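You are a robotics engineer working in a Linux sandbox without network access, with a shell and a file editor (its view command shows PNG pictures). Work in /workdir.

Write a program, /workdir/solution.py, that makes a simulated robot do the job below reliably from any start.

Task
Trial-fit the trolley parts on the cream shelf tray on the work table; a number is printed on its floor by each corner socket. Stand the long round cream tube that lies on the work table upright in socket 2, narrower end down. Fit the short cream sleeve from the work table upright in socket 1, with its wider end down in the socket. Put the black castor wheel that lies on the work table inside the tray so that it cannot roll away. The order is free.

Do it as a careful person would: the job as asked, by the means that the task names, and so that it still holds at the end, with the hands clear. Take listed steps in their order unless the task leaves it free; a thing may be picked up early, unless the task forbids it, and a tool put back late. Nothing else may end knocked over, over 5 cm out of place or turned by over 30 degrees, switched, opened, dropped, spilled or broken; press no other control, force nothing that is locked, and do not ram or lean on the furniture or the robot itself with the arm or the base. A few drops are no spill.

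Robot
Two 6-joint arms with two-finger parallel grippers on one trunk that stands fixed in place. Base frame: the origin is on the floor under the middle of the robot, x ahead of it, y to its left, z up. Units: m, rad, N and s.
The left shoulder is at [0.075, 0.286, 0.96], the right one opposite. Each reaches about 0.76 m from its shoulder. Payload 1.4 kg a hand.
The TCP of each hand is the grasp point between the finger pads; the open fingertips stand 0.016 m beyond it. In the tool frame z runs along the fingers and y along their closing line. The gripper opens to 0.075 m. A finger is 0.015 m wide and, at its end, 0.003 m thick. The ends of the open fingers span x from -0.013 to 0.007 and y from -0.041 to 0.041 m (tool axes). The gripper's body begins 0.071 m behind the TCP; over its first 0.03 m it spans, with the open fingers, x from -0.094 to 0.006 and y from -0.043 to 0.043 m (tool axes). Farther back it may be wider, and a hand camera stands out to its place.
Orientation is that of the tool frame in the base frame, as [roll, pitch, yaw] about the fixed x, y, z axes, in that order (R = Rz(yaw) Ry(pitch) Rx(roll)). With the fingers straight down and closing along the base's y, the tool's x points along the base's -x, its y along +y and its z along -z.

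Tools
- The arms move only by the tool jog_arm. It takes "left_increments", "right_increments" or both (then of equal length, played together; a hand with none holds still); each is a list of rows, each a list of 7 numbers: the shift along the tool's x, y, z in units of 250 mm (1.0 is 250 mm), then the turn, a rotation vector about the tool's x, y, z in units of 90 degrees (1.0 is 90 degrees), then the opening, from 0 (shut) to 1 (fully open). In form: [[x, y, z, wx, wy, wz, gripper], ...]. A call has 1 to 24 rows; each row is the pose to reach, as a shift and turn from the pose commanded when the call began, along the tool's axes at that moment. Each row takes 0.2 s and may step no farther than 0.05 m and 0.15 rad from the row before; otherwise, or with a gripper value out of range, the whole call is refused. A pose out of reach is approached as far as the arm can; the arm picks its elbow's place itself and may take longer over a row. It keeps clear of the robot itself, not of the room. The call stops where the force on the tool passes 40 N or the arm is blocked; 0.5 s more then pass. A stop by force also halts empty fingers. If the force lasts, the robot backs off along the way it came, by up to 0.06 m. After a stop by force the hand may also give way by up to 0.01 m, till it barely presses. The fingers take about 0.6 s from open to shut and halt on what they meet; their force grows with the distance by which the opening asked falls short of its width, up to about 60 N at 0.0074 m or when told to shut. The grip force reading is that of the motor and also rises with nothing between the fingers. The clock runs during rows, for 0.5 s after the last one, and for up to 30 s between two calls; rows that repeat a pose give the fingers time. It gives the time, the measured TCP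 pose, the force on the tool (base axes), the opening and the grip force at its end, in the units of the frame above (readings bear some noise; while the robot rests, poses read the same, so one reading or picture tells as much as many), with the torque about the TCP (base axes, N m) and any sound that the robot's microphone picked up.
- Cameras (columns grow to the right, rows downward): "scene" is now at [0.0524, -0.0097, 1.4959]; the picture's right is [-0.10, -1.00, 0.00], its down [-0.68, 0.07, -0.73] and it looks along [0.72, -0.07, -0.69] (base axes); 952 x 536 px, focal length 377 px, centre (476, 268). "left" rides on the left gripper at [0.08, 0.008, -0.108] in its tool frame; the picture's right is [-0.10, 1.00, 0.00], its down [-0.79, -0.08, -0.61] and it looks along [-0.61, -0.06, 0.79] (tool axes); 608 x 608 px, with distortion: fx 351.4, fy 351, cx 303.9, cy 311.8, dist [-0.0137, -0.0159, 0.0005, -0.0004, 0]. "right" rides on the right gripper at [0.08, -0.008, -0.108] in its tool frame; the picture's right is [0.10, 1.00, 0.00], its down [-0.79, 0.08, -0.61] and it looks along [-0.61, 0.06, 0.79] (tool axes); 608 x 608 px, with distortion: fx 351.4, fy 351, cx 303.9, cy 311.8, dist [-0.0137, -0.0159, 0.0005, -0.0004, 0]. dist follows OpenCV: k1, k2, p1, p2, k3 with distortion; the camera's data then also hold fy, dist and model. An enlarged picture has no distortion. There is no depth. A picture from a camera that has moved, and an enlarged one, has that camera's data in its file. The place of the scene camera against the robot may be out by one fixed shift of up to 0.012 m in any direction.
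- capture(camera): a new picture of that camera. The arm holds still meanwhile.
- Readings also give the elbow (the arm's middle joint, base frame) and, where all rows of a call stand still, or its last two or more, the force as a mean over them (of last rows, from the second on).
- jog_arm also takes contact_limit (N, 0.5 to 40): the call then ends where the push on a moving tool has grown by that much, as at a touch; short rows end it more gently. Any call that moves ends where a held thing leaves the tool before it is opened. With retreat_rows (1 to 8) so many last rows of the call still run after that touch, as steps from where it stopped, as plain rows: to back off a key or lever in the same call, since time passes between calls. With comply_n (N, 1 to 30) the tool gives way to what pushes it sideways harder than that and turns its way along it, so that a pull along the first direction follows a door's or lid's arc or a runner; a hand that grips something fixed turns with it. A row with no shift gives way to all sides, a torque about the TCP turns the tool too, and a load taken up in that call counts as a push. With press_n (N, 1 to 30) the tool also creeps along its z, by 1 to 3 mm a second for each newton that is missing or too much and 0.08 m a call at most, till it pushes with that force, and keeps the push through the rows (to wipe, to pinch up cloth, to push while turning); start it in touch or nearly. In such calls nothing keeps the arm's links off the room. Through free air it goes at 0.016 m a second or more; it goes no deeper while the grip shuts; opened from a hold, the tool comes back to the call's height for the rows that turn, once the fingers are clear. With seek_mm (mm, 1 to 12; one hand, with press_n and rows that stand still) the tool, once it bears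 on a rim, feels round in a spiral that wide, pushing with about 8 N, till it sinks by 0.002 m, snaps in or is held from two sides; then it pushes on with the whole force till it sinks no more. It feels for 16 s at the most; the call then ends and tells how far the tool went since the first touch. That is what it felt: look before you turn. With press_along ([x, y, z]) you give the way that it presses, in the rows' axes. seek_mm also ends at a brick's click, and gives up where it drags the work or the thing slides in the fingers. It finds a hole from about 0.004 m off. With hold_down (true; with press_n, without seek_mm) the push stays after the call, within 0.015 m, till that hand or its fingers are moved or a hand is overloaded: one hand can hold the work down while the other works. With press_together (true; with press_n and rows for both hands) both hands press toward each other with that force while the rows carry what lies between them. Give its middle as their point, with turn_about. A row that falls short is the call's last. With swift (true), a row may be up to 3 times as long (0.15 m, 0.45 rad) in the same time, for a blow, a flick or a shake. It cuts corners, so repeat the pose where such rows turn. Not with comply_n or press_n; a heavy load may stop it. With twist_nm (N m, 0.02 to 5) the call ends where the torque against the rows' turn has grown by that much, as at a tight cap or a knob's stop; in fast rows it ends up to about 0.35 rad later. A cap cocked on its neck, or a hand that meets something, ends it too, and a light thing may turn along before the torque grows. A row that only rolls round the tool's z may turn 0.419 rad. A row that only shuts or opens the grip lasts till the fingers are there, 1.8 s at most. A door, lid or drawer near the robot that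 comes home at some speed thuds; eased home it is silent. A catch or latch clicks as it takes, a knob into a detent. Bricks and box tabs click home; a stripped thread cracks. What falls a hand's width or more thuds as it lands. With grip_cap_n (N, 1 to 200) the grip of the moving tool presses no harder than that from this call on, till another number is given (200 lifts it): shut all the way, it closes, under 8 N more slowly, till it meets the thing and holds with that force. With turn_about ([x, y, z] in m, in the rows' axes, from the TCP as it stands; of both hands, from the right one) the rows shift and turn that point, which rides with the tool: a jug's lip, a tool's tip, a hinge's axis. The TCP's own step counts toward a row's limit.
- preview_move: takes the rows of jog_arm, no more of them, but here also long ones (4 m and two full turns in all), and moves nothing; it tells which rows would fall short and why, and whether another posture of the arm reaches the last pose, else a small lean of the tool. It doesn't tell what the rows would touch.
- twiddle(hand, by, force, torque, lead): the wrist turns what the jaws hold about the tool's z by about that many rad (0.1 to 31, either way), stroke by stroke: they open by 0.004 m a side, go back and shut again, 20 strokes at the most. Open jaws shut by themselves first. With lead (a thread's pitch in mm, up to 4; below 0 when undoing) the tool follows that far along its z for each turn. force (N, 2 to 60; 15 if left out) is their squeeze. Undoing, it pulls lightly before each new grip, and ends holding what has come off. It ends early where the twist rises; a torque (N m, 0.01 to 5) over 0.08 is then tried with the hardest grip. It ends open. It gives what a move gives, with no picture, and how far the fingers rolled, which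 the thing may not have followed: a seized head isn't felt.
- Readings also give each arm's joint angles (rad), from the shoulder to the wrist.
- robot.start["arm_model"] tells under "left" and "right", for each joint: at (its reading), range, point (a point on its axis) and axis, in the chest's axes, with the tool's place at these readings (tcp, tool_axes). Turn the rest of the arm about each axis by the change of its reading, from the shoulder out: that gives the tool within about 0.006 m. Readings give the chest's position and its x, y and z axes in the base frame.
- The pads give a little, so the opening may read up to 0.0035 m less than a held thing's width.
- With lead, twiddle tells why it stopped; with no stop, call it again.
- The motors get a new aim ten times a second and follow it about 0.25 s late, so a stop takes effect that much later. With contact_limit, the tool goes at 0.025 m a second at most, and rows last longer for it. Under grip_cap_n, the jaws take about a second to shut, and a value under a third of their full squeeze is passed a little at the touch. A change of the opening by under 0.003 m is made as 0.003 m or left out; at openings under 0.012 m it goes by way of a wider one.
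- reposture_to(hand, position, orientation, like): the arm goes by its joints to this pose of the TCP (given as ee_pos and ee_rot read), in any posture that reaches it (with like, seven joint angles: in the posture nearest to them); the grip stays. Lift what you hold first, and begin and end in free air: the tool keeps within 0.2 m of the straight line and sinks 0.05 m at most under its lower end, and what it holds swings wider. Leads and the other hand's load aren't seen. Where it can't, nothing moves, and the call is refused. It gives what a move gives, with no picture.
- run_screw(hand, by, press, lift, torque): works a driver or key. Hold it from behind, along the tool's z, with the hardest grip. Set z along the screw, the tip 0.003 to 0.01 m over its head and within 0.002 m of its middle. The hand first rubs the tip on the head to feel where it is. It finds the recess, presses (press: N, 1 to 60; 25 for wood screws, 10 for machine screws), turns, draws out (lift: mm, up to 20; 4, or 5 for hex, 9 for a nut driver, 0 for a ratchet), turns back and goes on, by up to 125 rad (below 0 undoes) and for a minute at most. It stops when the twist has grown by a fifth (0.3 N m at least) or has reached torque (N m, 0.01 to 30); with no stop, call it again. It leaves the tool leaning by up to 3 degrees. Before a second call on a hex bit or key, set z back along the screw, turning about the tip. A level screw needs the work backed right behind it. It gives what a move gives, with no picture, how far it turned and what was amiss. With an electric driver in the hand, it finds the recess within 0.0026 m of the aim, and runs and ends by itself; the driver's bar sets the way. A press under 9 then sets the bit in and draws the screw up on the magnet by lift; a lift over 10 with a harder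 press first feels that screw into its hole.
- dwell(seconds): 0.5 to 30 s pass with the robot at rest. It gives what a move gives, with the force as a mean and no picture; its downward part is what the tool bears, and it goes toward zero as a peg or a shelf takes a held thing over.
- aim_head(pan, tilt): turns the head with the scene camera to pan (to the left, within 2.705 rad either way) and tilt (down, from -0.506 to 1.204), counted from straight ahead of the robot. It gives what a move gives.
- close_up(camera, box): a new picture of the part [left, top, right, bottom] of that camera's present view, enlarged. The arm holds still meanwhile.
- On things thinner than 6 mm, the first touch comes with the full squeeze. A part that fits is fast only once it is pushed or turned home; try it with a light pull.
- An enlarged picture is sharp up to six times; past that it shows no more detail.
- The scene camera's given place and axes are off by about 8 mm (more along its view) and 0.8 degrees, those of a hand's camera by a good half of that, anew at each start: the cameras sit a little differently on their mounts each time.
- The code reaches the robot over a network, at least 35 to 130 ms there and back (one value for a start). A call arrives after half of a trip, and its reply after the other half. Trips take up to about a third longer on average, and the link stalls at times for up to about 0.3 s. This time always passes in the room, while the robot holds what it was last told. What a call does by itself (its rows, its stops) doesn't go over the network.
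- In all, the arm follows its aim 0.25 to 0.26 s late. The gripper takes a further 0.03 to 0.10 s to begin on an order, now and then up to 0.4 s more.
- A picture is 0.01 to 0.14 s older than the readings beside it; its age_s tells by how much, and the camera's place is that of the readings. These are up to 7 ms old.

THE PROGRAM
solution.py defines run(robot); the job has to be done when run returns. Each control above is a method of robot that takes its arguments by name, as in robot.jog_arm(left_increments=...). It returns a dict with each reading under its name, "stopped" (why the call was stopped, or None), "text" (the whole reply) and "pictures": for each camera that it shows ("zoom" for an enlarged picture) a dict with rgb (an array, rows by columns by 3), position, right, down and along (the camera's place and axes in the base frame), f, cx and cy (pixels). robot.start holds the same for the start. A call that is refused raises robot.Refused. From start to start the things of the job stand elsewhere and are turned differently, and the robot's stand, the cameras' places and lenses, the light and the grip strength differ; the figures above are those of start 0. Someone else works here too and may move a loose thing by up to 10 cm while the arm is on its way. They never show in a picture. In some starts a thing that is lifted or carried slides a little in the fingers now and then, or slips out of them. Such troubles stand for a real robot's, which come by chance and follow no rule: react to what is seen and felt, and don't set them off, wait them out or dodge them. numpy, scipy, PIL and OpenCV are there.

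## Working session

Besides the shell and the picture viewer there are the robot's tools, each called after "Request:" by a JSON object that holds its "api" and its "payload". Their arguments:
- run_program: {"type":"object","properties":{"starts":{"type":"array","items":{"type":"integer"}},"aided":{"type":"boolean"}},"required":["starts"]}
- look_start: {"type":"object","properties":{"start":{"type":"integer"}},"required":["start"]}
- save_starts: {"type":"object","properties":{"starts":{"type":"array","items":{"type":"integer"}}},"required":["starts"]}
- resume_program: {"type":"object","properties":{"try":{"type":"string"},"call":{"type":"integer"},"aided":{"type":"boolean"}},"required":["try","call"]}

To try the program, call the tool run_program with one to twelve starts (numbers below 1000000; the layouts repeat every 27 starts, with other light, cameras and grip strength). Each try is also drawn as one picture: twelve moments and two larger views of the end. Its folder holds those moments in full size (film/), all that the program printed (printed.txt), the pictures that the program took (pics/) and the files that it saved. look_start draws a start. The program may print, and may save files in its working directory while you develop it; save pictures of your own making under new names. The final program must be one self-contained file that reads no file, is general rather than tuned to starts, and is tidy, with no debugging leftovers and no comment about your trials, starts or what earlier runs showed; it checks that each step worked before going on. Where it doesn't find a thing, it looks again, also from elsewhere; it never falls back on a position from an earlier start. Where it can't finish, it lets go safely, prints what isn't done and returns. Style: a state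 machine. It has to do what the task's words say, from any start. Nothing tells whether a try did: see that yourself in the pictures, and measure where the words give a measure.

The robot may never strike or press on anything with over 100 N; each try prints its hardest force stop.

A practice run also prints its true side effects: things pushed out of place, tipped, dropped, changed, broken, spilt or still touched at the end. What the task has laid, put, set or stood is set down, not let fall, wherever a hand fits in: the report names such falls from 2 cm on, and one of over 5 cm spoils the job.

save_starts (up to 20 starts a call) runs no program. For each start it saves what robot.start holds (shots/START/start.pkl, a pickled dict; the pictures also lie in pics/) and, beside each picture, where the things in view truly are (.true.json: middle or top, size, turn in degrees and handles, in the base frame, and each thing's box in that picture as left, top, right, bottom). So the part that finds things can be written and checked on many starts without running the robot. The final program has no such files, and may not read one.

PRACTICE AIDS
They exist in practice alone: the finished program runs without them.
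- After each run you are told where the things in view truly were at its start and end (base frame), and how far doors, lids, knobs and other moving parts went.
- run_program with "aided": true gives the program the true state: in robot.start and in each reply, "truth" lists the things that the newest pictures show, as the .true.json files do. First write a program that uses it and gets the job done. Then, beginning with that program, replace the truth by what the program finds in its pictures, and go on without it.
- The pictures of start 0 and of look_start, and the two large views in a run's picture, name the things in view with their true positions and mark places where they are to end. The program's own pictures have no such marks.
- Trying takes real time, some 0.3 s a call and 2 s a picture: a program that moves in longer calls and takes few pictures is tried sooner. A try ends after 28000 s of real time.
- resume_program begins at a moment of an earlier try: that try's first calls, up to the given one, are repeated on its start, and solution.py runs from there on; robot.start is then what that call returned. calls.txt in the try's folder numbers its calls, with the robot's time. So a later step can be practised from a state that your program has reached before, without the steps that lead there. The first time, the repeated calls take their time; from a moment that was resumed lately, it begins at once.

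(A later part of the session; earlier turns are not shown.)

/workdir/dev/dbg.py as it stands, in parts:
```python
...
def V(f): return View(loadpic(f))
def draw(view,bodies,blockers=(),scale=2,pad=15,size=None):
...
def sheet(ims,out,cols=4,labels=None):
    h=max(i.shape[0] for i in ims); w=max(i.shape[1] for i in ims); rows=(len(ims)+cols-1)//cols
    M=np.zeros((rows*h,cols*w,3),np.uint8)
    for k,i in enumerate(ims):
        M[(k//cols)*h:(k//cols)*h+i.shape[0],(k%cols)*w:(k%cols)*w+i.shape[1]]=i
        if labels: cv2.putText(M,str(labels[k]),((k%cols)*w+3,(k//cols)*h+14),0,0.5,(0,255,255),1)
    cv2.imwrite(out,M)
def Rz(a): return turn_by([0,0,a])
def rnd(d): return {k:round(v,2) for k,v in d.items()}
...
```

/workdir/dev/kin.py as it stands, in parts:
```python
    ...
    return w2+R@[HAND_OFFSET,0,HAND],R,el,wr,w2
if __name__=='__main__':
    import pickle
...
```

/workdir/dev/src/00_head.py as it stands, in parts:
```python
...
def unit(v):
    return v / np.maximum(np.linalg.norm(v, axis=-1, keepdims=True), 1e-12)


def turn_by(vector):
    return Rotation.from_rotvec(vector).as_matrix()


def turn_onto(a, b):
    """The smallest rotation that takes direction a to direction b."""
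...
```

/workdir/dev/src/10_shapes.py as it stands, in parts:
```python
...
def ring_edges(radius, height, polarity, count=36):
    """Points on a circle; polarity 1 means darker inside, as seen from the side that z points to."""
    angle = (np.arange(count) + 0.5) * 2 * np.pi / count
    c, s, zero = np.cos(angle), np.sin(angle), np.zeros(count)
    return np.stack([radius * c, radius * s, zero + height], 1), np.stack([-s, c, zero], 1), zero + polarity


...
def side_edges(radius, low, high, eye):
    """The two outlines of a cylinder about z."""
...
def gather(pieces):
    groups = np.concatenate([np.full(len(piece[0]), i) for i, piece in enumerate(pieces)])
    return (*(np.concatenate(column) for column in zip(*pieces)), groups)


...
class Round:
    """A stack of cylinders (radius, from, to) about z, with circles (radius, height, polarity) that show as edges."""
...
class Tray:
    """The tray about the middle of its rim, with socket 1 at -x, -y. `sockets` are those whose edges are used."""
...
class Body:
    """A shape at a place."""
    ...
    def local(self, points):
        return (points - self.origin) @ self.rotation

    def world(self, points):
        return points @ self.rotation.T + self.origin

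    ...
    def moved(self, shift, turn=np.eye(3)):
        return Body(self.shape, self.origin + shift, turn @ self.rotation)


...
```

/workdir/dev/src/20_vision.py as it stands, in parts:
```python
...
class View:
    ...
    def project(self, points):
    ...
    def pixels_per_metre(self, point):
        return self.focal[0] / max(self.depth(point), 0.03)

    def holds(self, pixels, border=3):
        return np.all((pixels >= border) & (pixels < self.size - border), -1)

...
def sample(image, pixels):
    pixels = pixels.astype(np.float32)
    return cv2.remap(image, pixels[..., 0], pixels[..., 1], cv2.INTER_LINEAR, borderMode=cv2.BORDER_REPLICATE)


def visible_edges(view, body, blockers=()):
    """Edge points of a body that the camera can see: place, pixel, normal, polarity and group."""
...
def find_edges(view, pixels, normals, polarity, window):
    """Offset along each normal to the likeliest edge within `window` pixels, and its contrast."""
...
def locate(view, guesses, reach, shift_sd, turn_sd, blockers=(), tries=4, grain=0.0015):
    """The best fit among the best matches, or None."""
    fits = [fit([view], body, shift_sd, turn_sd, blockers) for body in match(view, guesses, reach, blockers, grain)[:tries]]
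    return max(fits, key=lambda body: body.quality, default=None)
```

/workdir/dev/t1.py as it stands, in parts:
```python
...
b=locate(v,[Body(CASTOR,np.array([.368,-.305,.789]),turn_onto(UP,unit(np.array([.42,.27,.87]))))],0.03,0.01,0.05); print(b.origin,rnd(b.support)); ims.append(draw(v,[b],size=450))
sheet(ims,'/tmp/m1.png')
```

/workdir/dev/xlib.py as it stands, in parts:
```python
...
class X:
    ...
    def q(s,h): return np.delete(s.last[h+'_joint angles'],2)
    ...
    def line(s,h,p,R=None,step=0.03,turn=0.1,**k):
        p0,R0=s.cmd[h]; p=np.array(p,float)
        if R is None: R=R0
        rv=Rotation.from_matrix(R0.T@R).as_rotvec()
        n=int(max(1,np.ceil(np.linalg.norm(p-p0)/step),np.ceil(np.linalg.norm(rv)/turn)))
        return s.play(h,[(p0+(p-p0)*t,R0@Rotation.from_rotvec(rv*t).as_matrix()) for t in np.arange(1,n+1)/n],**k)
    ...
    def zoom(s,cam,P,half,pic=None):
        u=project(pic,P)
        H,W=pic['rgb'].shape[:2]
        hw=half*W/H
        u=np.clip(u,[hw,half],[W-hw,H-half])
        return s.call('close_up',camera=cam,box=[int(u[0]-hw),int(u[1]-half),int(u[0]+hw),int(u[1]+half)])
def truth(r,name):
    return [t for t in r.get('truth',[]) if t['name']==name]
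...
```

Request:
{"api": "run_program", "payload": {"starts": [30,34,36,39,40,43,44,50,51,53], "aided": true}}

```text
start 30: the program ran to its end; ended at 14 s after 15 calls; force stops 0; side effects: none; picture: runs/007_start30/film.png
truly, at the start (base frame, m): trolley post middle [0.502, -0.421, 0.777], turned -124.0 degrees; shelf tray socket number 2 top [0.491, -0.171, 0.785], turned -92.0 degrees; castor middle [0.346, -0.435, 0.768], turned 140.0 degrees; shelf tray top [0.746, -0.014, 0.771], turned -92.0 degrees; short sleeve middle [0.31, 0.202, 0.787], turned 149.0 degrees; shelf tray socket number 1 top [0.502, 0.159, 0.785], turned -92.0 degrees; castor wheel middle [0.323, -0.452, 0.799], turned to 57.9 degrees (shut 0.0, open 360.0); castor wheel middle [0.312, -0.459, 0.778], turned to 58.6 degrees (shut 0.0, open 360.0); castor swivel middle [0.324, -0.45, 0.784], turned to -8.3 degrees (shut 0.0, open 360.0)
truly, at the end (base frame, m): trolley post middle [0.502, -0.421, 0.777], turned -124.0 degrees; shelf tray socket number 2 top [0.491, -0.171, 0.785], turned -92.0 degrees; castor middle [0.346, -0.435, 0.768], turned 140.0 degrees; shelf tray top [0.746, -0.014, 0.771], turned -92.0 degrees; short sleeve middle [0.31, 0.202, 0.787], turned 149.0 degrees; shelf tray socket number 1 top [0.502, 0.159, 0.785], turned -92.0 degrees; castor wheel middle [0.323, -0.452, 0.799], turned to 57.9 degrees (shut 0.0, open 360.0); castor wheel middle [0.312, -0.459, 0.778], turned to 58.6 degrees (shut 0.0, open 360.0); castor swivel middle [0.324, -0.45, 0.784], turned to -8.3 degrees (shut 0.0, open 360.0)
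truly, parts that move: castor wheel turns from 0 (shut) to 360 (open) degrees: 57.9 at the start, 57.9 to 58.6 on the way, 58.6 at the end; castor swivel turns from 0 (shut) to 360 (open) degrees: -8.3 at the start, -8.3 to -8.3 on the way, -8.3 at the end

start 34: the program ran to its end; ended at 12 s after 14 calls; force stops 0; side effects: none; picture: runs/007_start34/film.png
truly, at the start (base frame, m): trolley post middle [0.452, -0.471, 0.777], turned -124.0 degrees; castor middle [0.296, -0.485, 0.768], turned 140.0 degrees; shelf tray top [0.553, 0.005, 0.771], turned 91.0 degrees; short sleeve middle [0.449, 0.259, 0.787], turned 3.0 degrees; shelf tray socket number 1 top [0.806, -0.155, 0.785], turned 91.0 degrees; castor wheel middle [0.273, -0.502, 0.799], turned to 57.9 degrees (shut 0.0, open 360.0); castor swivel middle [0.274, -0.5, 0.784], turned to -8.3 degrees (shut 0.0, open 360.0); castor wheel middle [0.262, -0.509, 0.778], turned to 58.6 degrees (shut 0.0, open 360.0); shelf tray middle [0.553, 0.005, 0.783], turned 91.0 degrees
truly, at the end (base frame, m): trolley post middle [0.452, -0.471, 0.777], turned -124.0 degrees; shelf tray socket number 2 top [0.8, 0.175, 0.785], turned 91.0 degrees; castor middle [0.296, -0.485, 0.768], turned 140.0 degrees; shelf tray top [0.553, 0.005, 0.771], turned 91.0 degrees; short sleeve middle [0.449, 0.259, 0.787], turned 3.0 degrees; shelf tray socket number 1 top [0.806, -0.155, 0.785], turned 91.0 degrees; castor wheel middle [0.273, -0.502, 0.799], turned to 57.9 degrees (shut 0.0, open 360.0); castor wheel middle [0.262, -0.509, 0.778], turned to 58.6 degrees (shut 0.0, open 360.0); castor swivel middle [0.274, -0.5, 0.784], turned to -8.3 degrees (shut 0.0, open 360.0)
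truly, parts that move: castor wheel turns from 0 (shut) to 360 (open) degrees: 57.9 at the start, 57.9 to 58.6 on the way, 58.6 at the end; castor swivel turns from 0 (shut) to 360 (open) degrees: -8.3 at the start, -8.3 to -8.3 on the way, -8.3 at the end

start 36: the program ran to its end; ended at 12 s after 14 calls; force stops 0; side effects: none; picture: runs/007_start36/film.png
truly, at the start (base frame, m): trolley post middle [0.452, -0.371, 0.777], turned -124.0 degrees; shelf tray socket number 2 top [0.471, 0.283, 0.785], turned -174.0 degrees; castor middle [0.296, -0.385, 0.768], turned 140.0 degrees; shelf tray top [0.662, 0.053, 0.771], turned -174.0 degrees; short sleeve middle [0.36, 0.191, 0.787], turned -5.0 degrees; shelf tray socket number 1 top [0.799, 0.319, 0.785], turned -174.0 degrees; castor wheel middle [0.273, -0.402, 0.799], turned to 57.9 degrees (shut 0.0, open 360.0); castor swivel middle [0.274, -0.4, 0.784], turned to -8.3 degrees (shut 0.0, open 360.0); castor wheel middle [0.263, -0.409, 0.778], turned to 58.6 degrees (shut 0.0, open 360.0); shelf tray middle [0.662, 0.053, 0.783], turned -174.0 degrees
truly, at the end (base frame, m): trolley post middle [0.452, -0.371, 0.777], turned -124.0 degrees; shelf tray socket number 2 top [0.471, 0.283, 0.785], turned -174.0 degrees; castor middle [0.296, -0.385, 0.768], turned 140.0 degrees; shelf tray top [0.662, 0.053, 0.771], turned -174.0 degrees; short sleeve middle [0.36, 0.191, 0.787], turned -5.0 degrees; shelf tray socket number 1 top [0.799, 0.319, 0.785], turned -174.0 degrees; castor wheel middle [0.273, -0.402, 0.799], turned to 57.9 degrees (shut 0.0, open 360.0); castor wheel middle [0.263, -0.409, 0.778], turned to 58.6 degrees (shut 0.0, open 360.0); castor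 swivel middle [0.274, -0.4, 0.784], turned to -8.3 degrees (shut 0.0, open 360.0)
truly, parts that move: castor wheel turns from 0 (shut) to 360 (open) degrees: 57.9 at the start, 57.9 to 58.6 on the way, 58.6 at the end; castor swivel turns from 0 (shut) to 360 (open) degrees: -8.3 at the start, -8.3 to -8.3 on the way, -8.3 at the end

start 39: the program ran to its end; ended at 13 s after 14 calls; force stops 0; side effects: none; picture: runs/007_start39/film.png
truly, at the start (base frame, m): trolley post middle [0.452, -0.271, 0.777], turned -124.0 degrees; shelf tray socket number 2 top [0.76, -0.104, 0.785], turned -9.0 degrees; castor middle [0.296, -0.285, 0.768], turned 140.0 degrees; shelf tray top [0.635, 0.168, 0.771], turned -9.0 degrees; short sleeve middle [0.258, 0.384, 0.787], turned -43.0 degrees; shelf tray socket number 1 top [0.434, -0.054, 0.785], turned -9.0 degrees; castor wheel middle [0.273, -0.302, 0.799], turned to 57.9 degrees (shut 0.0, open 360.0); castor wheel middle [0.263, -0.309, 0.778], turned to 58.6 degrees (shut 0.0, open 360.0); castor swivel middle [0.274, -0.3, 0.784], turned to -8.3 degrees (shut 0.0, open 360.0); shelf tray middle [0.635, 0.168, 0.783], turned -9.0 degrees
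truly, at the end (base frame, m): trolley post middle [0.452, -0.271, 0.777], turned -124.0 degrees; shelf tray socket number 2 top [0.76, -0.104, 0.785], turned -9.0 degrees; castor middle [0.296, -0.285, 0.768], turned 140.0 degrees; shelf tray top [0.635, 0.168, 0.771], turned -9.0 degrees; short sleeve middle [0.258, 0.384, 0.787], turned -43.0 degrees; shelf tray socket number 1 top [0.434, -0.054, 0.785], turned -9.0 degrees; castor wheel middle [0.273, -0.302, 0.799], turned to 57.9 degrees (shut 0.0, open 360.0); castor wheel middle [0.263, -0.309, 0.778], turned to 58.6 degrees (shut 0.0, open 360.0); castor swivel middle [0.274, -0.3, 0.784], turned to -8.3 degrees (shut 0.0, open 360.0)
truly, parts that move: castor wheel turns from 0 (shut) to 360 (open) degrees: 57.9 at the start, 57.9 to 58.6 on the way, 58.6 at the end; castor swivel turns from 0 (shut) to 360 (open) degrees: -8.3 at the start, -8.3 to -8.3 on the way, -8.3 at the end

start 40: the program ran to its end; ended at 13 s after 14 calls; force stops 0; side effects: none; picture: runs/007_start40/film.png
truly, at the start (base frame, m): trolley post middle [0.402, -0.321, 0.777], turned -124.0 degrees; shelf tray socket number 2 top [0.803, 0.202, 0.785], turned 91.0 degrees; castor middle [0.246, -0.335, 0.768], turned 140.0 degrees; shelf tray top [0.555, 0.034, 0.771], turned 91.0 degrees; short sleeve middle [0.463, 0.339, 0.787], turned -26.0 degrees; shelf tray socket number 1 top [0.807, -0.128, 0.785], turned 91.0 degrees; castor wheel middle [0.223, -0.352, 0.799], turned to 57.9 degrees (shut 0.0, open 360.0); castor swivel middle [0.224, -0.35, 0.784], turned to -8.3 degrees (shut 0.0, open 360.0); castor wheel middle [0.213, -0.359, 0.778], turned to 58.6 degrees (shut 0.0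, open 360.0); shelf tray middle [0.555, 0.034, 0.783], turned 91.0 degrees
truly, at the end (base frame, m): trolley post middle [0.402, -0.321, 0.777], turned -124.0 degrees; shelf tray socket number 2 top [0.803, 0.202, 0.785], turned 91.0 degrees; castor middle [0.246, -0.335, 0.768], turned 140.0 degrees; shelf tray top [0.555, 0.034, 0.771], turned 91.0 degrees; short sleeve middle [0.463, 0.339, 0.787], turned -26.0 degrees; shelf tray socket number 1 top [0.807, -0.128, 0.785], turned 91.0 degrees; castor wheel middle [0.223, -0.352, 0.799], turned to 57.9 degrees (shut 0.0, open 360.0); castor wheel middle [0.213, -0.359, 0.778], turned to 58.6 degrees (shut 0.0, open 360.0); castor swivel middle [0.224, -0.35, 0.784], turned to -8.3 degrees (shut 0.0, open 360.0)
truly, parts that move: castor wheel turns from 0 (shut) to 360 (open) degrees: 57.9 at the start, 57.9 to 58.6 on the way, 58.6 at the end; castor swivel turns from 0 (shut) to 360 (open) degrees: -8.3 at the start, -8.3 to -8.3 on the way, -8.3 at the end

start 43: the program crashed; ended at 12 s after 10 calls; force stops 0; side effects: none; picture: runs/007_start43/film.png
truly, at the start (base frame, m): trolley post middle [0.452, -0.171, 0.777], turned -124.0 degrees; castor middle [0.296, -0.185, 0.768], turned 140.0 degrees; shelf tray top [0.539, 0.187, 0.771], turned 81.0 degrees; short sleeve middle [0.518, 0.468, 0.787], turned -87.0 degrees; shelf tray socket number 1 top [0.762, -0.014, 0.785], turned 81.0 degrees; castor wheel middle [0.273, -0.202, 0.799], turned to 57.9 degrees (shut 0.0, open 360.0); castor wheel middle [0.263, -0.209, 0.778], turned to 58.6 degrees (shut 0.0, open 360.0); castor swivel middle [0.274, -0.2, 0.784], turned to -8.3 degrees (shut 0.0, open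 360.0); shelf tray middle [0.539, 0.187, 0.783], turned 81.0 degrees
truly, at the end (base frame, m): trolley post middle [0.452, -0.171, 0.777], turned -124.0 degrees; shelf tray socket number 2 top [0.811, 0.313, 0.785], turned 81.0 degrees; castor middle [0.296, -0.185, 0.768], turned 140.0 degrees; shelf tray top [0.539, 0.187, 0.771], turned 81.0 degrees; short sleeve middle [0.518, 0.468, 0.787], turned -87.0 degrees; shelf tray socket number 1 top [0.762, -0.014, 0.785], turned 81.0 degrees
truly, parts that move: castor wheel turns from 0 (shut) to 360 (open) degrees: 57.9 at the start, 57.9 to 58.6 on the way, 58.6 at the end; castor swivel turns from 0 (shut) to 360 (open) degrees: -8.3 at the start, -8.3 to -8.3 on the way, -8.3 at the end
Traceback (most recent call last):
  File "solution.py", line 121, in run
    for P in [truth(r,'short sleeve')[0]['centre'],t['centre']-0.14*axis_of(t),t['centre']+0.14*axis_of(t),truth(r,'castor wheel')[0]['pivot']]:
                                                                                                           ~~~~~~~~~~~~~~~~~~~~~~~^^^
IndexError: list index out of range

start 44: the program ran to its end; ended at 15 s after 15 calls; force stops 0; side effects: none; picture: runs/007_start44/film.png
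truly, at the start (base frame, m): trolley post middle [0.452, -0.571, 0.777], turned -124.0 degrees; shelf tray socket number 2 top [0.431, 0.175, 0.785], turned 175.0 degrees; castor middle [0.296, -0.585, 0.768], turned 140.0 degrees; shelf tray top [0.574, -0.088, 0.771], turned 175.0 degrees; short sleeve middle [0.313, 0.173, 0.787], turned -44.0 degrees; shelf tray middle [0.574, -0.088, 0.783], turned 175.0 degrees; castor wheel middle [0.273, -0.602, 0.799], turned to 57.9 degrees (shut 0.0, open 360.0)
truly, at the end (base frame, m): trolley post middle [0.452, -0.571, 0.777], turned -124.0 degrees; shelf tray socket number 2 top [0.431, 0.175, 0.785], turned 175.0 degrees; castor middle [0.296, -0.585, 0.768], turned 140.0 degrees; shelf tray top [0.574, -0.088, 0.771], turned 175.0 degrees; short sleeve middle [0.313, 0.173, 0.787], turned -44.0 degrees; shelf tray socket number 1 top [0.76, 0.147, 0.785], turned 175.0 degrees; castor wheel middle [0.273, -0.602, 0.799], turned to 57.9 degrees (shut 0.0, open 360.0); castor wheel middle [0.262, -0.609, 0.778], turned to 58.6 degrees (shut 0.0, open 360.0); castor swivel middle [0.274, -0.6, 0.784], turned to -8.3 degrees (shut 0.0, open 360.0)
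truly, parts that move: castor wheel turns from 0 (shut) to 360 (open) degrees: 57.9 at the start, 57.9 to 57.9 on the way, 57.9 at the end; castor wheel turns from 0 (shut) to 360 (open) degrees: 57.9 at the start, 57.9 to 58.6 on the way, 58.6 at the end; castor swivel turns from 0 (shut) to 360 (open) degrees: -8.3 at the start, -8.3 to -8.3 on the way, -8.3 at the end

start 50: the program crashed; ended at 11 s after 10 calls; force stops 0; side effects: none; picture: runs/007_start50/film.png
truly, at the start (base frame, m): trolley post middle [0.652, -0.321, 0.777], turned -124.0 degrees; shelf tray socket number 2 top [0.437, -0.146, 0.785], turned -78.0 degrees; castor middle [0.496, -0.335, 0.768], turned 140.0 degrees; shelf tray top [0.647, 0.067, 0.771], turned -78.0 degrees; shelf tray socket number 1 top [0.368, 0.176, 0.785], turned -78.0 degrees; castor wheel middle [0.473, -0.352, 0.799], turned to 57.9 degrees (shut 0.0, open 360.0); castor wheel middle [0.463, -0.359, 0.778], turned to 58.6 degrees (shut 0.0, open 360.0); castor swivel middle [0.474, -0.35, 0.784], turned to -8.3 degrees (shut 0.0, open 360.0); shelf tray middle [0.647, 0.067, 0.783], turned -78.0 degrees
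truly, at the end (base frame, m): trolley post middle [0.652, -0.321, 0.777], turned -124.0 degrees; shelf tray socket number 2 top [0.437, -0.146, 0.785], turned -78.0 degrees; castor middle [0.496, -0.335, 0.768], turned 140.0 degrees; shelf tray top [0.647, 0.067, 0.771], turned -78.0 degrees; short sleeve middle [0.697, 0.377, 0.787], turned 83.0 degrees; shelf tray socket number 1 top [0.368, 0.176, 0.785], turned -78.0 degrees
truly, parts that move: castor wheel turns from 0 (shut) to 360 (open) degrees: 57.9 at the start, 57.9 to 58.6 on the way, 58.6 at the end; castor swivel turns from 0 (shut) to 360 (open) degrees: -8.3 at the start, -8.3 to -8.3 on the way, -8.3 at the end
Traceback (most recent call last):
  File "solution.py", line 121, in run
    for P in [truth(r,'short sleeve')[0]['centre'],t['centre']-0.14*axis_of(t),t['centre']+0.14*axis_of(t),truth(r,'castor wheel')[0]['pivot']]:
                                                                                                           ~~~~~~~~~~~~~~~~~~~~~~~^^^
IndexError: list index out of range

start 51: the program crashed; ended at 12 s after 10 calls; force stops 0; side effects: none; picture: runs/007_start51/film.png
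truly, at the start (base frame, m): trolley post middle [0.652, -0.013, 0.777], turned -79.0 degrees; castor middle [0.552, -0.133, 0.768], turned -175.0 degrees; shelf tray top [0.506, 0.363, 0.771], turned 125.0 degrees; short sleeve middle [0.158, 0.519, 0.787], turned 129.0 degrees; shelf tray socket number 1 top [0.805, 0.37, 0.785], turned 125.0 degrees; castor wheel middle [0.548, -0.162, 0.799], turned to 57.9 degrees (shut 0.0, open 360.0); castor wheel middle [0.545, -0.174, 0.778], turned to 58.6 degrees (shut 0.0, open 360.0); castor swivel middle [0.547, -0.159, 0.784], turned to -8.3 degrees (shut 0.0, open 360.0); shelf tray middle [0.506, 0.363, 0.783], turned 125.0 degrees
truly, at the end (base frame, m): trolley post middle [0.652, -0.013, 0.777], turned -79.0 degrees; shelf tray socket number 2 top [0.617, 0.641, 0.785], turned 125.0 degrees; castor middle [0.552, -0.133, 0.768], turned -175.0 degrees; shelf tray top [0.506, 0.363, 0.771], turned 125.0 degrees; short sleeve middle [0.158, 0.519, 0.787], turned 129.0 degrees; shelf tray socket number 1 top [0.805, 0.37, 0.785], turned 125.0 degrees
truly, parts that move: castor wheel turns from 0 (shut) to 360 (open) degrees: 57.9 at the start, 57.9 to 58.6 on the way, 58.6 at the end; castor swivel turns from 0 (shut) to 360 (open) degrees: -8.3 at the start, -8.3 to -8.3 on the way, -8.3 at the end
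Traceback (most recent call last):
  File "solution.py", line 121, in run
    for P in [truth(r,'short sleeve')[0]['centre'],t['centre']-0.14*axis_of(t),t['centre']+0.14*axis_of(t),truth(r,'castor wheel')[0]['pivot']]:
                                                                                                           ~~~~~~~~~~~~~~~~~~~~~~~^^^
IndexError: list index out of range

start 53: the program ran to its end; ended at 11 s after 14 calls; force stops 0; side effects: none; picture: runs/007_start53/film.png
truly, at the start (base frame, m): trolley post middle [0.452, -0.271, 0.777], turned -124.0 degrees; shelf tray socket number 2 top [0.797, 0.207, 0.785], turned 78.0 degrees; castor middle [0.296, -0.285, 0.768], turned 140.0 degrees; shelf tray top [0.518, 0.098, 0.771], turned 78.0 degrees; short sleeve middle [0.243, 0.399, 0.787], turned 135.0 degrees; shelf tray socket number 1 top [0.728, -0.116, 0.785], turned 78.0 degrees; castor wheel middle [0.273, -0.302, 0.799], turned to 57.9 degrees (shut 0.0, open 360.0); castor wheel middle [0.263, -0.309, 0.778], turned to 58.6 degrees (shut 0.0, open 360.0); castor swivel middle [0.274, -0.3, 0.784], turned to -8.3 degrees (shut 0.0, open 360.0); shelf tray middle [0.518, 0.098, 0.783], turned 78.0 degrees
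truly, at the end (base frame, m): trolley post middle [0.452, -0.271, 0.777], turned -124.0 degrees; shelf tray socket number 2 top [0.797, 0.207, 0.785], turned 78.0 degrees; castor middle [0.296, -0.285, 0.768], turned 140.0 degrees; shelf tray top [0.518, 0.098, 0.771], turned 78.0 degrees; short sleeve middle [0.243, 0.399, 0.787], turned 135.0 degrees; shelf tray socket number 1 top [0.728, -0.116, 0.785], turned 78.0 degrees; castor wheel middle [0.273, -0.302, 0.799], turned to 57.9 degrees (shut 0.0, open 360.0); castor wheel middle [0.263, -0.309, 0.778], turned to 58.6 degrees (shut 0.0, open 360.0); castor swivel middle [0.274, -0.3, 0.784], turned to -8.3 degrees (shut 0.0, open 360.0)
truly, parts that move: castor wheel turns from 0 (shut) to 360 (open) degrees: 57.9 at the start, 57.9 to 58.6 on the way, 58.6 at the end; castor swivel turns from 0 (shut) to 360 (open) degrees: -8.3 at the start, -8.3 to -8.3 on the way, -8.3 at the end
```

```bash
cd /workdir/dev && cat > cal.py <<'E'
from dbg import *
import os
def zooms(s): return [V(f) for f in sorted(glob.glob(f'/workdir/runs/007_start{s}/pics/*zoom.png'))]
def tr(s,n): return [t for t in json.load(open(f'/workdir/runs/007_start{s}/truth.json')) if t['name']==n]
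def joint(items,make,par,names,iters=8,win=0.0005,sd=(0.01,0.02)):
    """items: list of [views, body]; shape parameters par shared"""
    par=np.array(par,float)
    for it in range(iters):
        H=np.eye(len(par))/0.002**2; g=np.zeros(len(par))
        for item in items:
            views,body=item; body.shape=make(par)
            body=item[1]=fit(views,body,sd[0],sd[1],windows=(win*1.5,win))
            Js=[];Os=[];Ws=[]
            for v in views:
                eye=body.local(v.eye); allp=body.world(make(par).edges(eye)[0])
                pts,pix,nor,pol,grp=visible_edges(v,body)
                if len(pts)==0: continue
                idx=[np.argmin(np.linalg.norm(allp-p,axis=1)) for p in pts]
                off,con=find_edges(v,pix,nor,pol,max(1.5,win*v.pixels_per_metre(body.origin)))
                sl=np.stack([np.sum((v.project(pts+1e-5*e)-pix)*nor,1) for e in np.eye(3)],1)/1e-5
                Jp=[]
                for k in range(len(par)):
                    p2=par.copy(); p2[k]+=1e-7; q=body.world(make(p2).edges(eye)[0])
                    Jp.append(np.sum(sl*(q[idx]-pts),1)/1e-7 if len(q)==len(allp) else np.zeros(len(pts)))
                Js.append(np.hstack([np.array(Jp).T,sl,np.cross(pts-body.origin,sl)])); Os.append(off); Ws.append(con**2/(con**2+.05**2)/(1+(off/0.6)**2))
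            J=np.vstack(Js);o=np.concatenate(Os);w=np.concatenate(Ws); A=J.T@(J*w[:,None]); b=J.T@(w*o); n=len(par)
            D=np.linalg.inv(A[n:,n:]+np.diag([1/sd[0]**2]*3+[1/sd[1]**2]*3))
            H+=A[:n,:n]-A[:n,n:]@D@A[n:,:n]; g+=b[:n]-A[:n,n:]@D@b[n:]
        par+=np.linalg.solve(H,g)
    print(dict(zip(names,np.round(par*1000,2).tolist())))
    return par
if __name__=='__main__':
    Tray.BORE,Tray.MOUTH,Tray.WALL_TOP=0.016,0.017,-0.0003
    items=[]
    for s in [30,34,36,39,40,43,44,50,51,53]:
        vs=zooms(s)[:4]; t=tr(s,'shelf tray')[0]
        T=Body(Tray(),np.array([*t.get('top',t.get('centre'))[:2],RIM]),Rz(np.radians(t['yaw'])))
        A=[];B=[]
        for i,v in enumerate(vs):
            c=Tray.CORNERS[i]; b=locate(v,[Body(Tray([i],c),T.world(c),T.rotation)],0.04,0.003,0.005); A.append(c); B.append(unit(b.origin-v.eye))
        from scipy.optimize import least_squares
        r=least_squares(lambda x:(unit(T.moved(x[:3],turn_by(x[3:])).world(np.array(A))-vs[0].eye)-B).ravel()*1000,np.zeros(6))
        T=fit(vs,T.moved(r.x[:3],turn_by(r.x[3:])),0.01,0.02); print(s,r.x[:3]*1000,np.degrees(r.x[3:]),np.abs(r.fun).max().round(2),round(T.quality,2))
        items.append([vs,T])
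    class T2(Tray):
        def edges(self,eye):
            pieces=[]
            for index in self.sockets:
                place=self.CORNERS[index]-self.about
                own=[ring_edges(self.MOUTH,0,1,48),ring_edges(self.BORE,-self.CHAMFER,1,48),ring_edges(self.LIP,-self.LIPZ,0),*side_edges(self.BOSS,-0.03,-0.001,eye-place)]
                pieces+=[(p+place,*r) for p,*r in own]
            return gather(pieces)
    def mk(p):
        t=T2(); t.MOUTH,t.BORE,t.CHAMFER,t.LIP,t.LIPZ,t.BOSS=p; return t
    joint(items,mk,[.017,.016,.001,.0208,.0004,.021],['mouth','bore','chamfer','lip','lipz','boss'],5)
    pickle.dump({s:(i[1].origin,i[1].rotation) for s,i in zip([30,34,36,39,40,43,44,50,51,53],items)},open('/tmp/trays.pkl','wb'))
    print(rnd(items[0][1].support))
    sheet([draw(v,[items[k][1]],size=400) for k in (0,3) for v in items[k][0]],'/tmp/m1.png')
E
python3 cal.py
```

```text
30 [ 4.9265 -6.5416 -3.8208] [0.056  0.0985 0.1922] 0.01 0.83
34 [-2.961   1.114  -3.4673] [-0.0058  0.3287  0.6552] 0.02 0.77
36 [-0.6502  2.9563  9.2089] [ 0.9793 -0.5627  0.7477] 0.07 0.79
39 [-3.0148 17.5759 -4.7176] [0.4554 0.5236 1.2043] 0.03 0.73
40 [-6.1978 -5.7933  2.2048] [-0.2585 -0.2614 -0.104 ] 0.03 0.78
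43 [-8.6805  1.2146 -4.6962] [0.2738 0.4435 0.0624] 0.04 0.71
44 [ -2.3227  -7.2377 -11.7393] [0.8942 0.1354 0.1211] 0.01 0.77
50 [-8.6631  8.4371 -6.2986] [0.1054 0.1139 0.6492] 0.01 0.77
51 [ 2.2012 -2.8837 -1.0266] [ 0.4939  0.3349 -0.3884] 0.04 0.73
53 [-0.8212 -2.177   1.5853] [-0.1901 -0.1024 -0.0287] 0.04 0.72
{'mouth': 17.12, 'bore': 16.17, 'chamfer': 1.26, 'lip': 20.6, 'lipz': 0.64, 'boss': 21.04}
{0: 0.87, 1: 0.94, 2: 0.79, 3: 0.97, 5: 0.88, 6: 0.93, 7: 0.77, 9: 0.97, 10: 0.92, 11: 0.94, 12: 0.7, 14: 0.84, 15: 0.88, 16: 0.94, 17: 0.7, 18: 0.77}
```

View /tmp/m1.png

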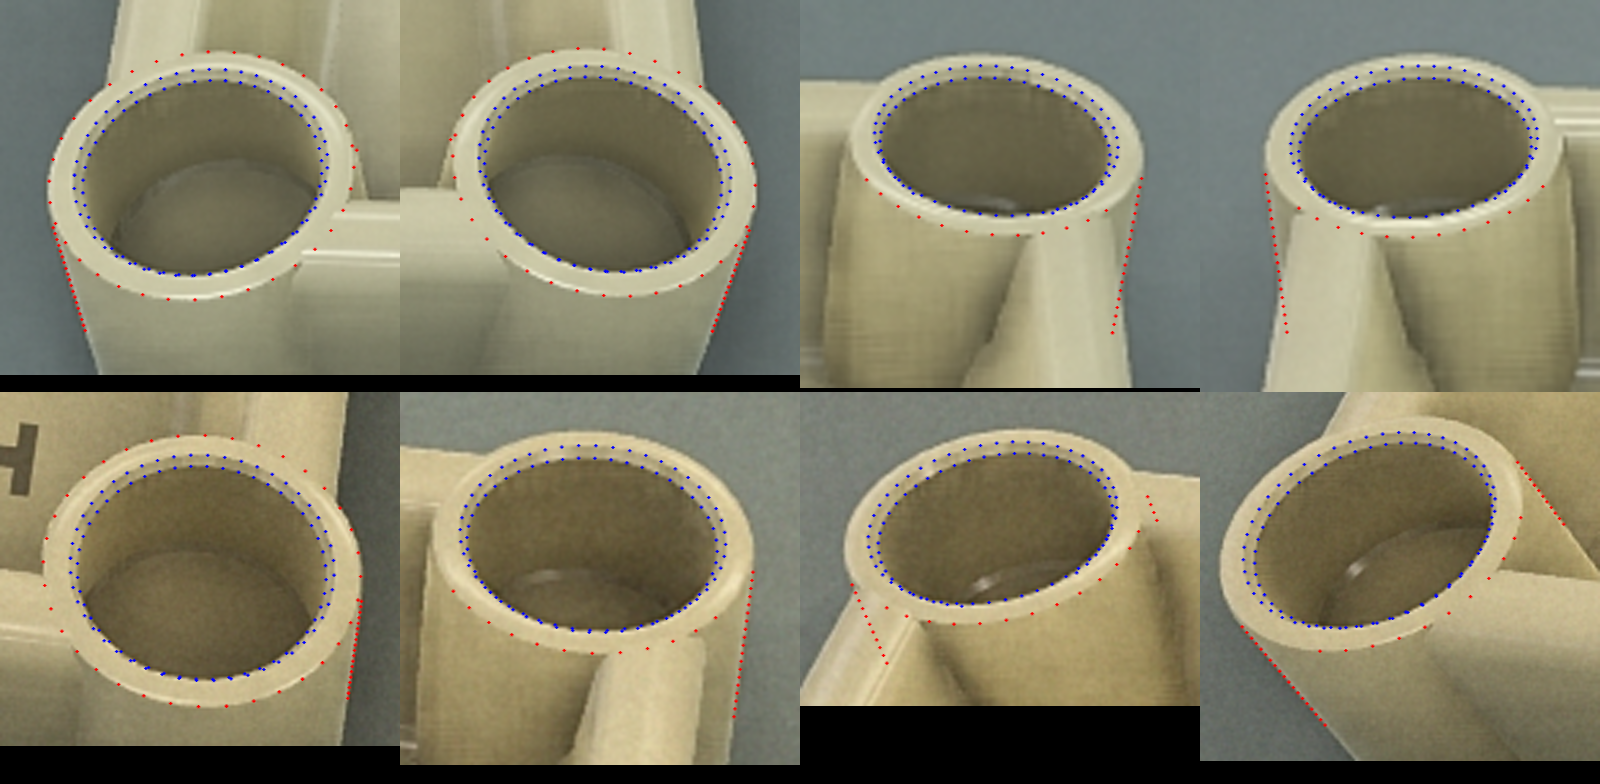

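```bash
cd /workdir/dev && cat > cal2.py <<'E'
from cal import *
TR=pickle.load(open('/tmp/trays.pkl','rb'))
def fixed(s):
    t=tr(s,'shelf tray')[0]; T=Body(Tray(),np.array([*t.get('top',t.get('centre'))[:2],RIM]),Rz(np.radians(t['yaw'])))
    o,R=TR[s]; Q=T.rotation@R.T; vs=zooms(s)
    for v in vs: v.eye=Q@(v.eye-o)+T.origin; v.axes=v.axes@Q.T
    return vs,T
if __name__=='__main__':
    S=[30,34,36,39,40,44,53]; sl=[];po=[];ca=[]; dig=[]; lines=[]
    mks=lambda p:Round([(p[0],0,p[1]),(p[2],p[1],p[3])],[(p[5],0,0),(p[0],p[1],0),(p[2],p[3],0),(p[4],p[3],1)])
    mkp=lambda p:Round([(p[0],0,p[1]),(p[2],p[1],.34)],[(p[4],0,0),(p[3],0,1),(p[2],p[1],0)],0.13)
    mkc=lambda p:Round([(p[0],-.0225,.0225)],[(p[1],-p[3],-1),(p[2],-p[3],1),(p[1],p[3],-1),(p[2],p[3],1)])
    ps=[.0155,.034,.013,.054,.0118,.0153]; pp=[.0155,.02,.0175,.014,.0153]; pc=[.025,.0225,.016,.0235]
    for s in S:
        vs,T=fixed(s)
        c=np.array(tr(s,'short sleeve')[0]['centre'])*[1,1,0]+[0,0,TABLE]
        b=locate(vs[4],[Body(mks(ps),c,np.eye(3))],0.02,0.002,0.003); sl.append([[vs[4]],b]); print(s,(b.origin-c)*1000,end=' ')
        t=tr(s,'trolley post')[0]; a=Rz(np.radians(t['yaw']+90))[:,0]; c=t['centre']-.17*a
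        b=locate(vs[5],[Body(mkp(pp),c,turn_onto(UP,a))],0.02,0.002,0.01); po.append([[vs[5]],b]); print((b.origin-c)*1000,b.axis,end=' ')
        t=tr(s,'castor wheel')[0]; c=np.array(t['pivot'])
        b=locate(vs[7],[Body(mkc(pc),c,turn_onto(UP,unit(np.array(t['axis']))))],0.02,0.002,0.01); ca.append([[vs[7]],b]); print((b.origin-c)*1000)
        for i in range(4):
            g=np.stack(np.meshgrid(np.arange(-60,60)*.0005,-np.arange(-60,60)*.0005),-1)+Tray.CORNERS[i,:2]-np.sign(Tray.CORNERS[i,:2])*0.04
            P=T.world(np.dstack([g,np.full(g.shape[:2],FLOOR-RIM)]))
            dig.append(sample(vs[i].rgb,vs[i].project(P))[...,::-1].astype(np.uint8))
            for ax in (0,1):  # wall running along ax
                o=1-ax; sg=np.sign(Tray.CORNERS[i]); base=Tray.CORNERS[i].copy(); base[ax]-=sg[ax]*0.07
                out=np.eye(3)[o]*sg[o]; ts=np.arange(-.08,.08,.0001)
                P=T.world(base+ts[:,None]*out); px=vs[i].project(P); col=sample(vs[i].rgb,px[None])[0]
                ch=np.log(col[:,0]/col[:,2]); thr=(ch[-1]+np.median(ch[:200]))/2; k=np.nonzero(ch>thr)[0].max()
                e=T.local(vs[i].eye)-base
                if vs[i].holds(px[k]) and vs[i].holds(px[min(k+100,len(px)-1)]): lines.append((ts[k],e@out,e[2]))
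    joint(sl,mks,ps,['r','h','r2','H','bore','foot'],5,sd=(0.0005,0.003)); joint(po,mkp,pp,['r','h','R','bore','foot'],5,sd=(0.0005,0.003)); joint(ca,mkc,pc,['r','out','in','h'],5,0.001,sd=(0.0003,0.003))
    im=np.full((480,480,3),255,np.uint8); f=lambda x,z:(int(240+x*8000),int(60-z*8000))
    for t,ex,ez in lines:
        d=np.array([ex-t,ez]); d/=np.linalg.norm(d); cv2.line(im,f(t+d[0]*.05,d[1]*.05),f(t-d[0]*.1,-d[1]*.1),(0,0,0),1)
    for x in range(-3,4): cv2.line(im,f(x*.01,.01),f(x*.01,-.06),(255,200,0),1)
    for z in (0,-.01,-.02,-.034,-.045): cv2.line(im,f(-.03,z),f(.03,z),(255,200,0),1)
    D=np.vstack([np.hstack(dig[k*4:k*4+4]) for k in (0,1,2,3)])
    sheet([im,D,draw(sl[0][0][0],[sl[0][1]],size=480),draw(ca[0][0][0],[ca[0][1]],size=480,pad=70)],'/tmp/m1.png')
    pickle.dump(dig,open('/tmp/dig.pkl','wb'))
E
python3 cal2.py
```

```text
30 [-0.0734  0.4399  0.6041] [-0.441   0.9291 -0.1869] [ 0.8286 -0.5597  0.0109] [-3.4701  1.735  -1.9615]
34 [ 0.1216 -0.1444  0.7703] [-1.0934  0.9827 -0.6695] [ 0.8286 -0.5596  0.0142] [-4.2801  1.9552 -2.102 ]
36 [-0.0165  1.1252  1.1204] [-1.6927  2.2089 -0.1402] [ 0.827  -0.562   0.0143] [-4.7254  2.7256 -2.4492]
39 [0.5907 1.018  1.2826] [-1.8994  2.2314  0.1007] [ 0.8255 -0.5642  0.0145] [-4.6927  0.966  -3.8881]
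40 [-2.1619 -0.7026 -0.3782] [ 1.6007 -1.4804  0.4108] [ 0.8334 -0.5526  0.0126] [-0.2246 -0.968  -0.376 ]
44 [-0.0787  0.1296  0.7332] [-0.7339  0.9404  0.2469] [ 0.8307 -0.5566  0.0132] [-3.5229  2.4294 -1.4709]
53 [-0.4138 -0.7331  0.8244] [-0.1017  0.4607  0.017 ] [ 0.8286 -0.5596  0.0142] [-2.8782  0.6085 -1.501 ]
{'r': 15.63, 'h': 32.36, 'r2': 12.9, 'H': 52.7, 'bore': 11.66, 'foot': 15.65}
{'r': 15.63, 'h': 19.57, 'R': 17.51, 'bore': 13.82, 'foot': 15.13}
{'r': 25.51, 'out': 22.35, 'in': 15.59, 'h': 23.59}
```

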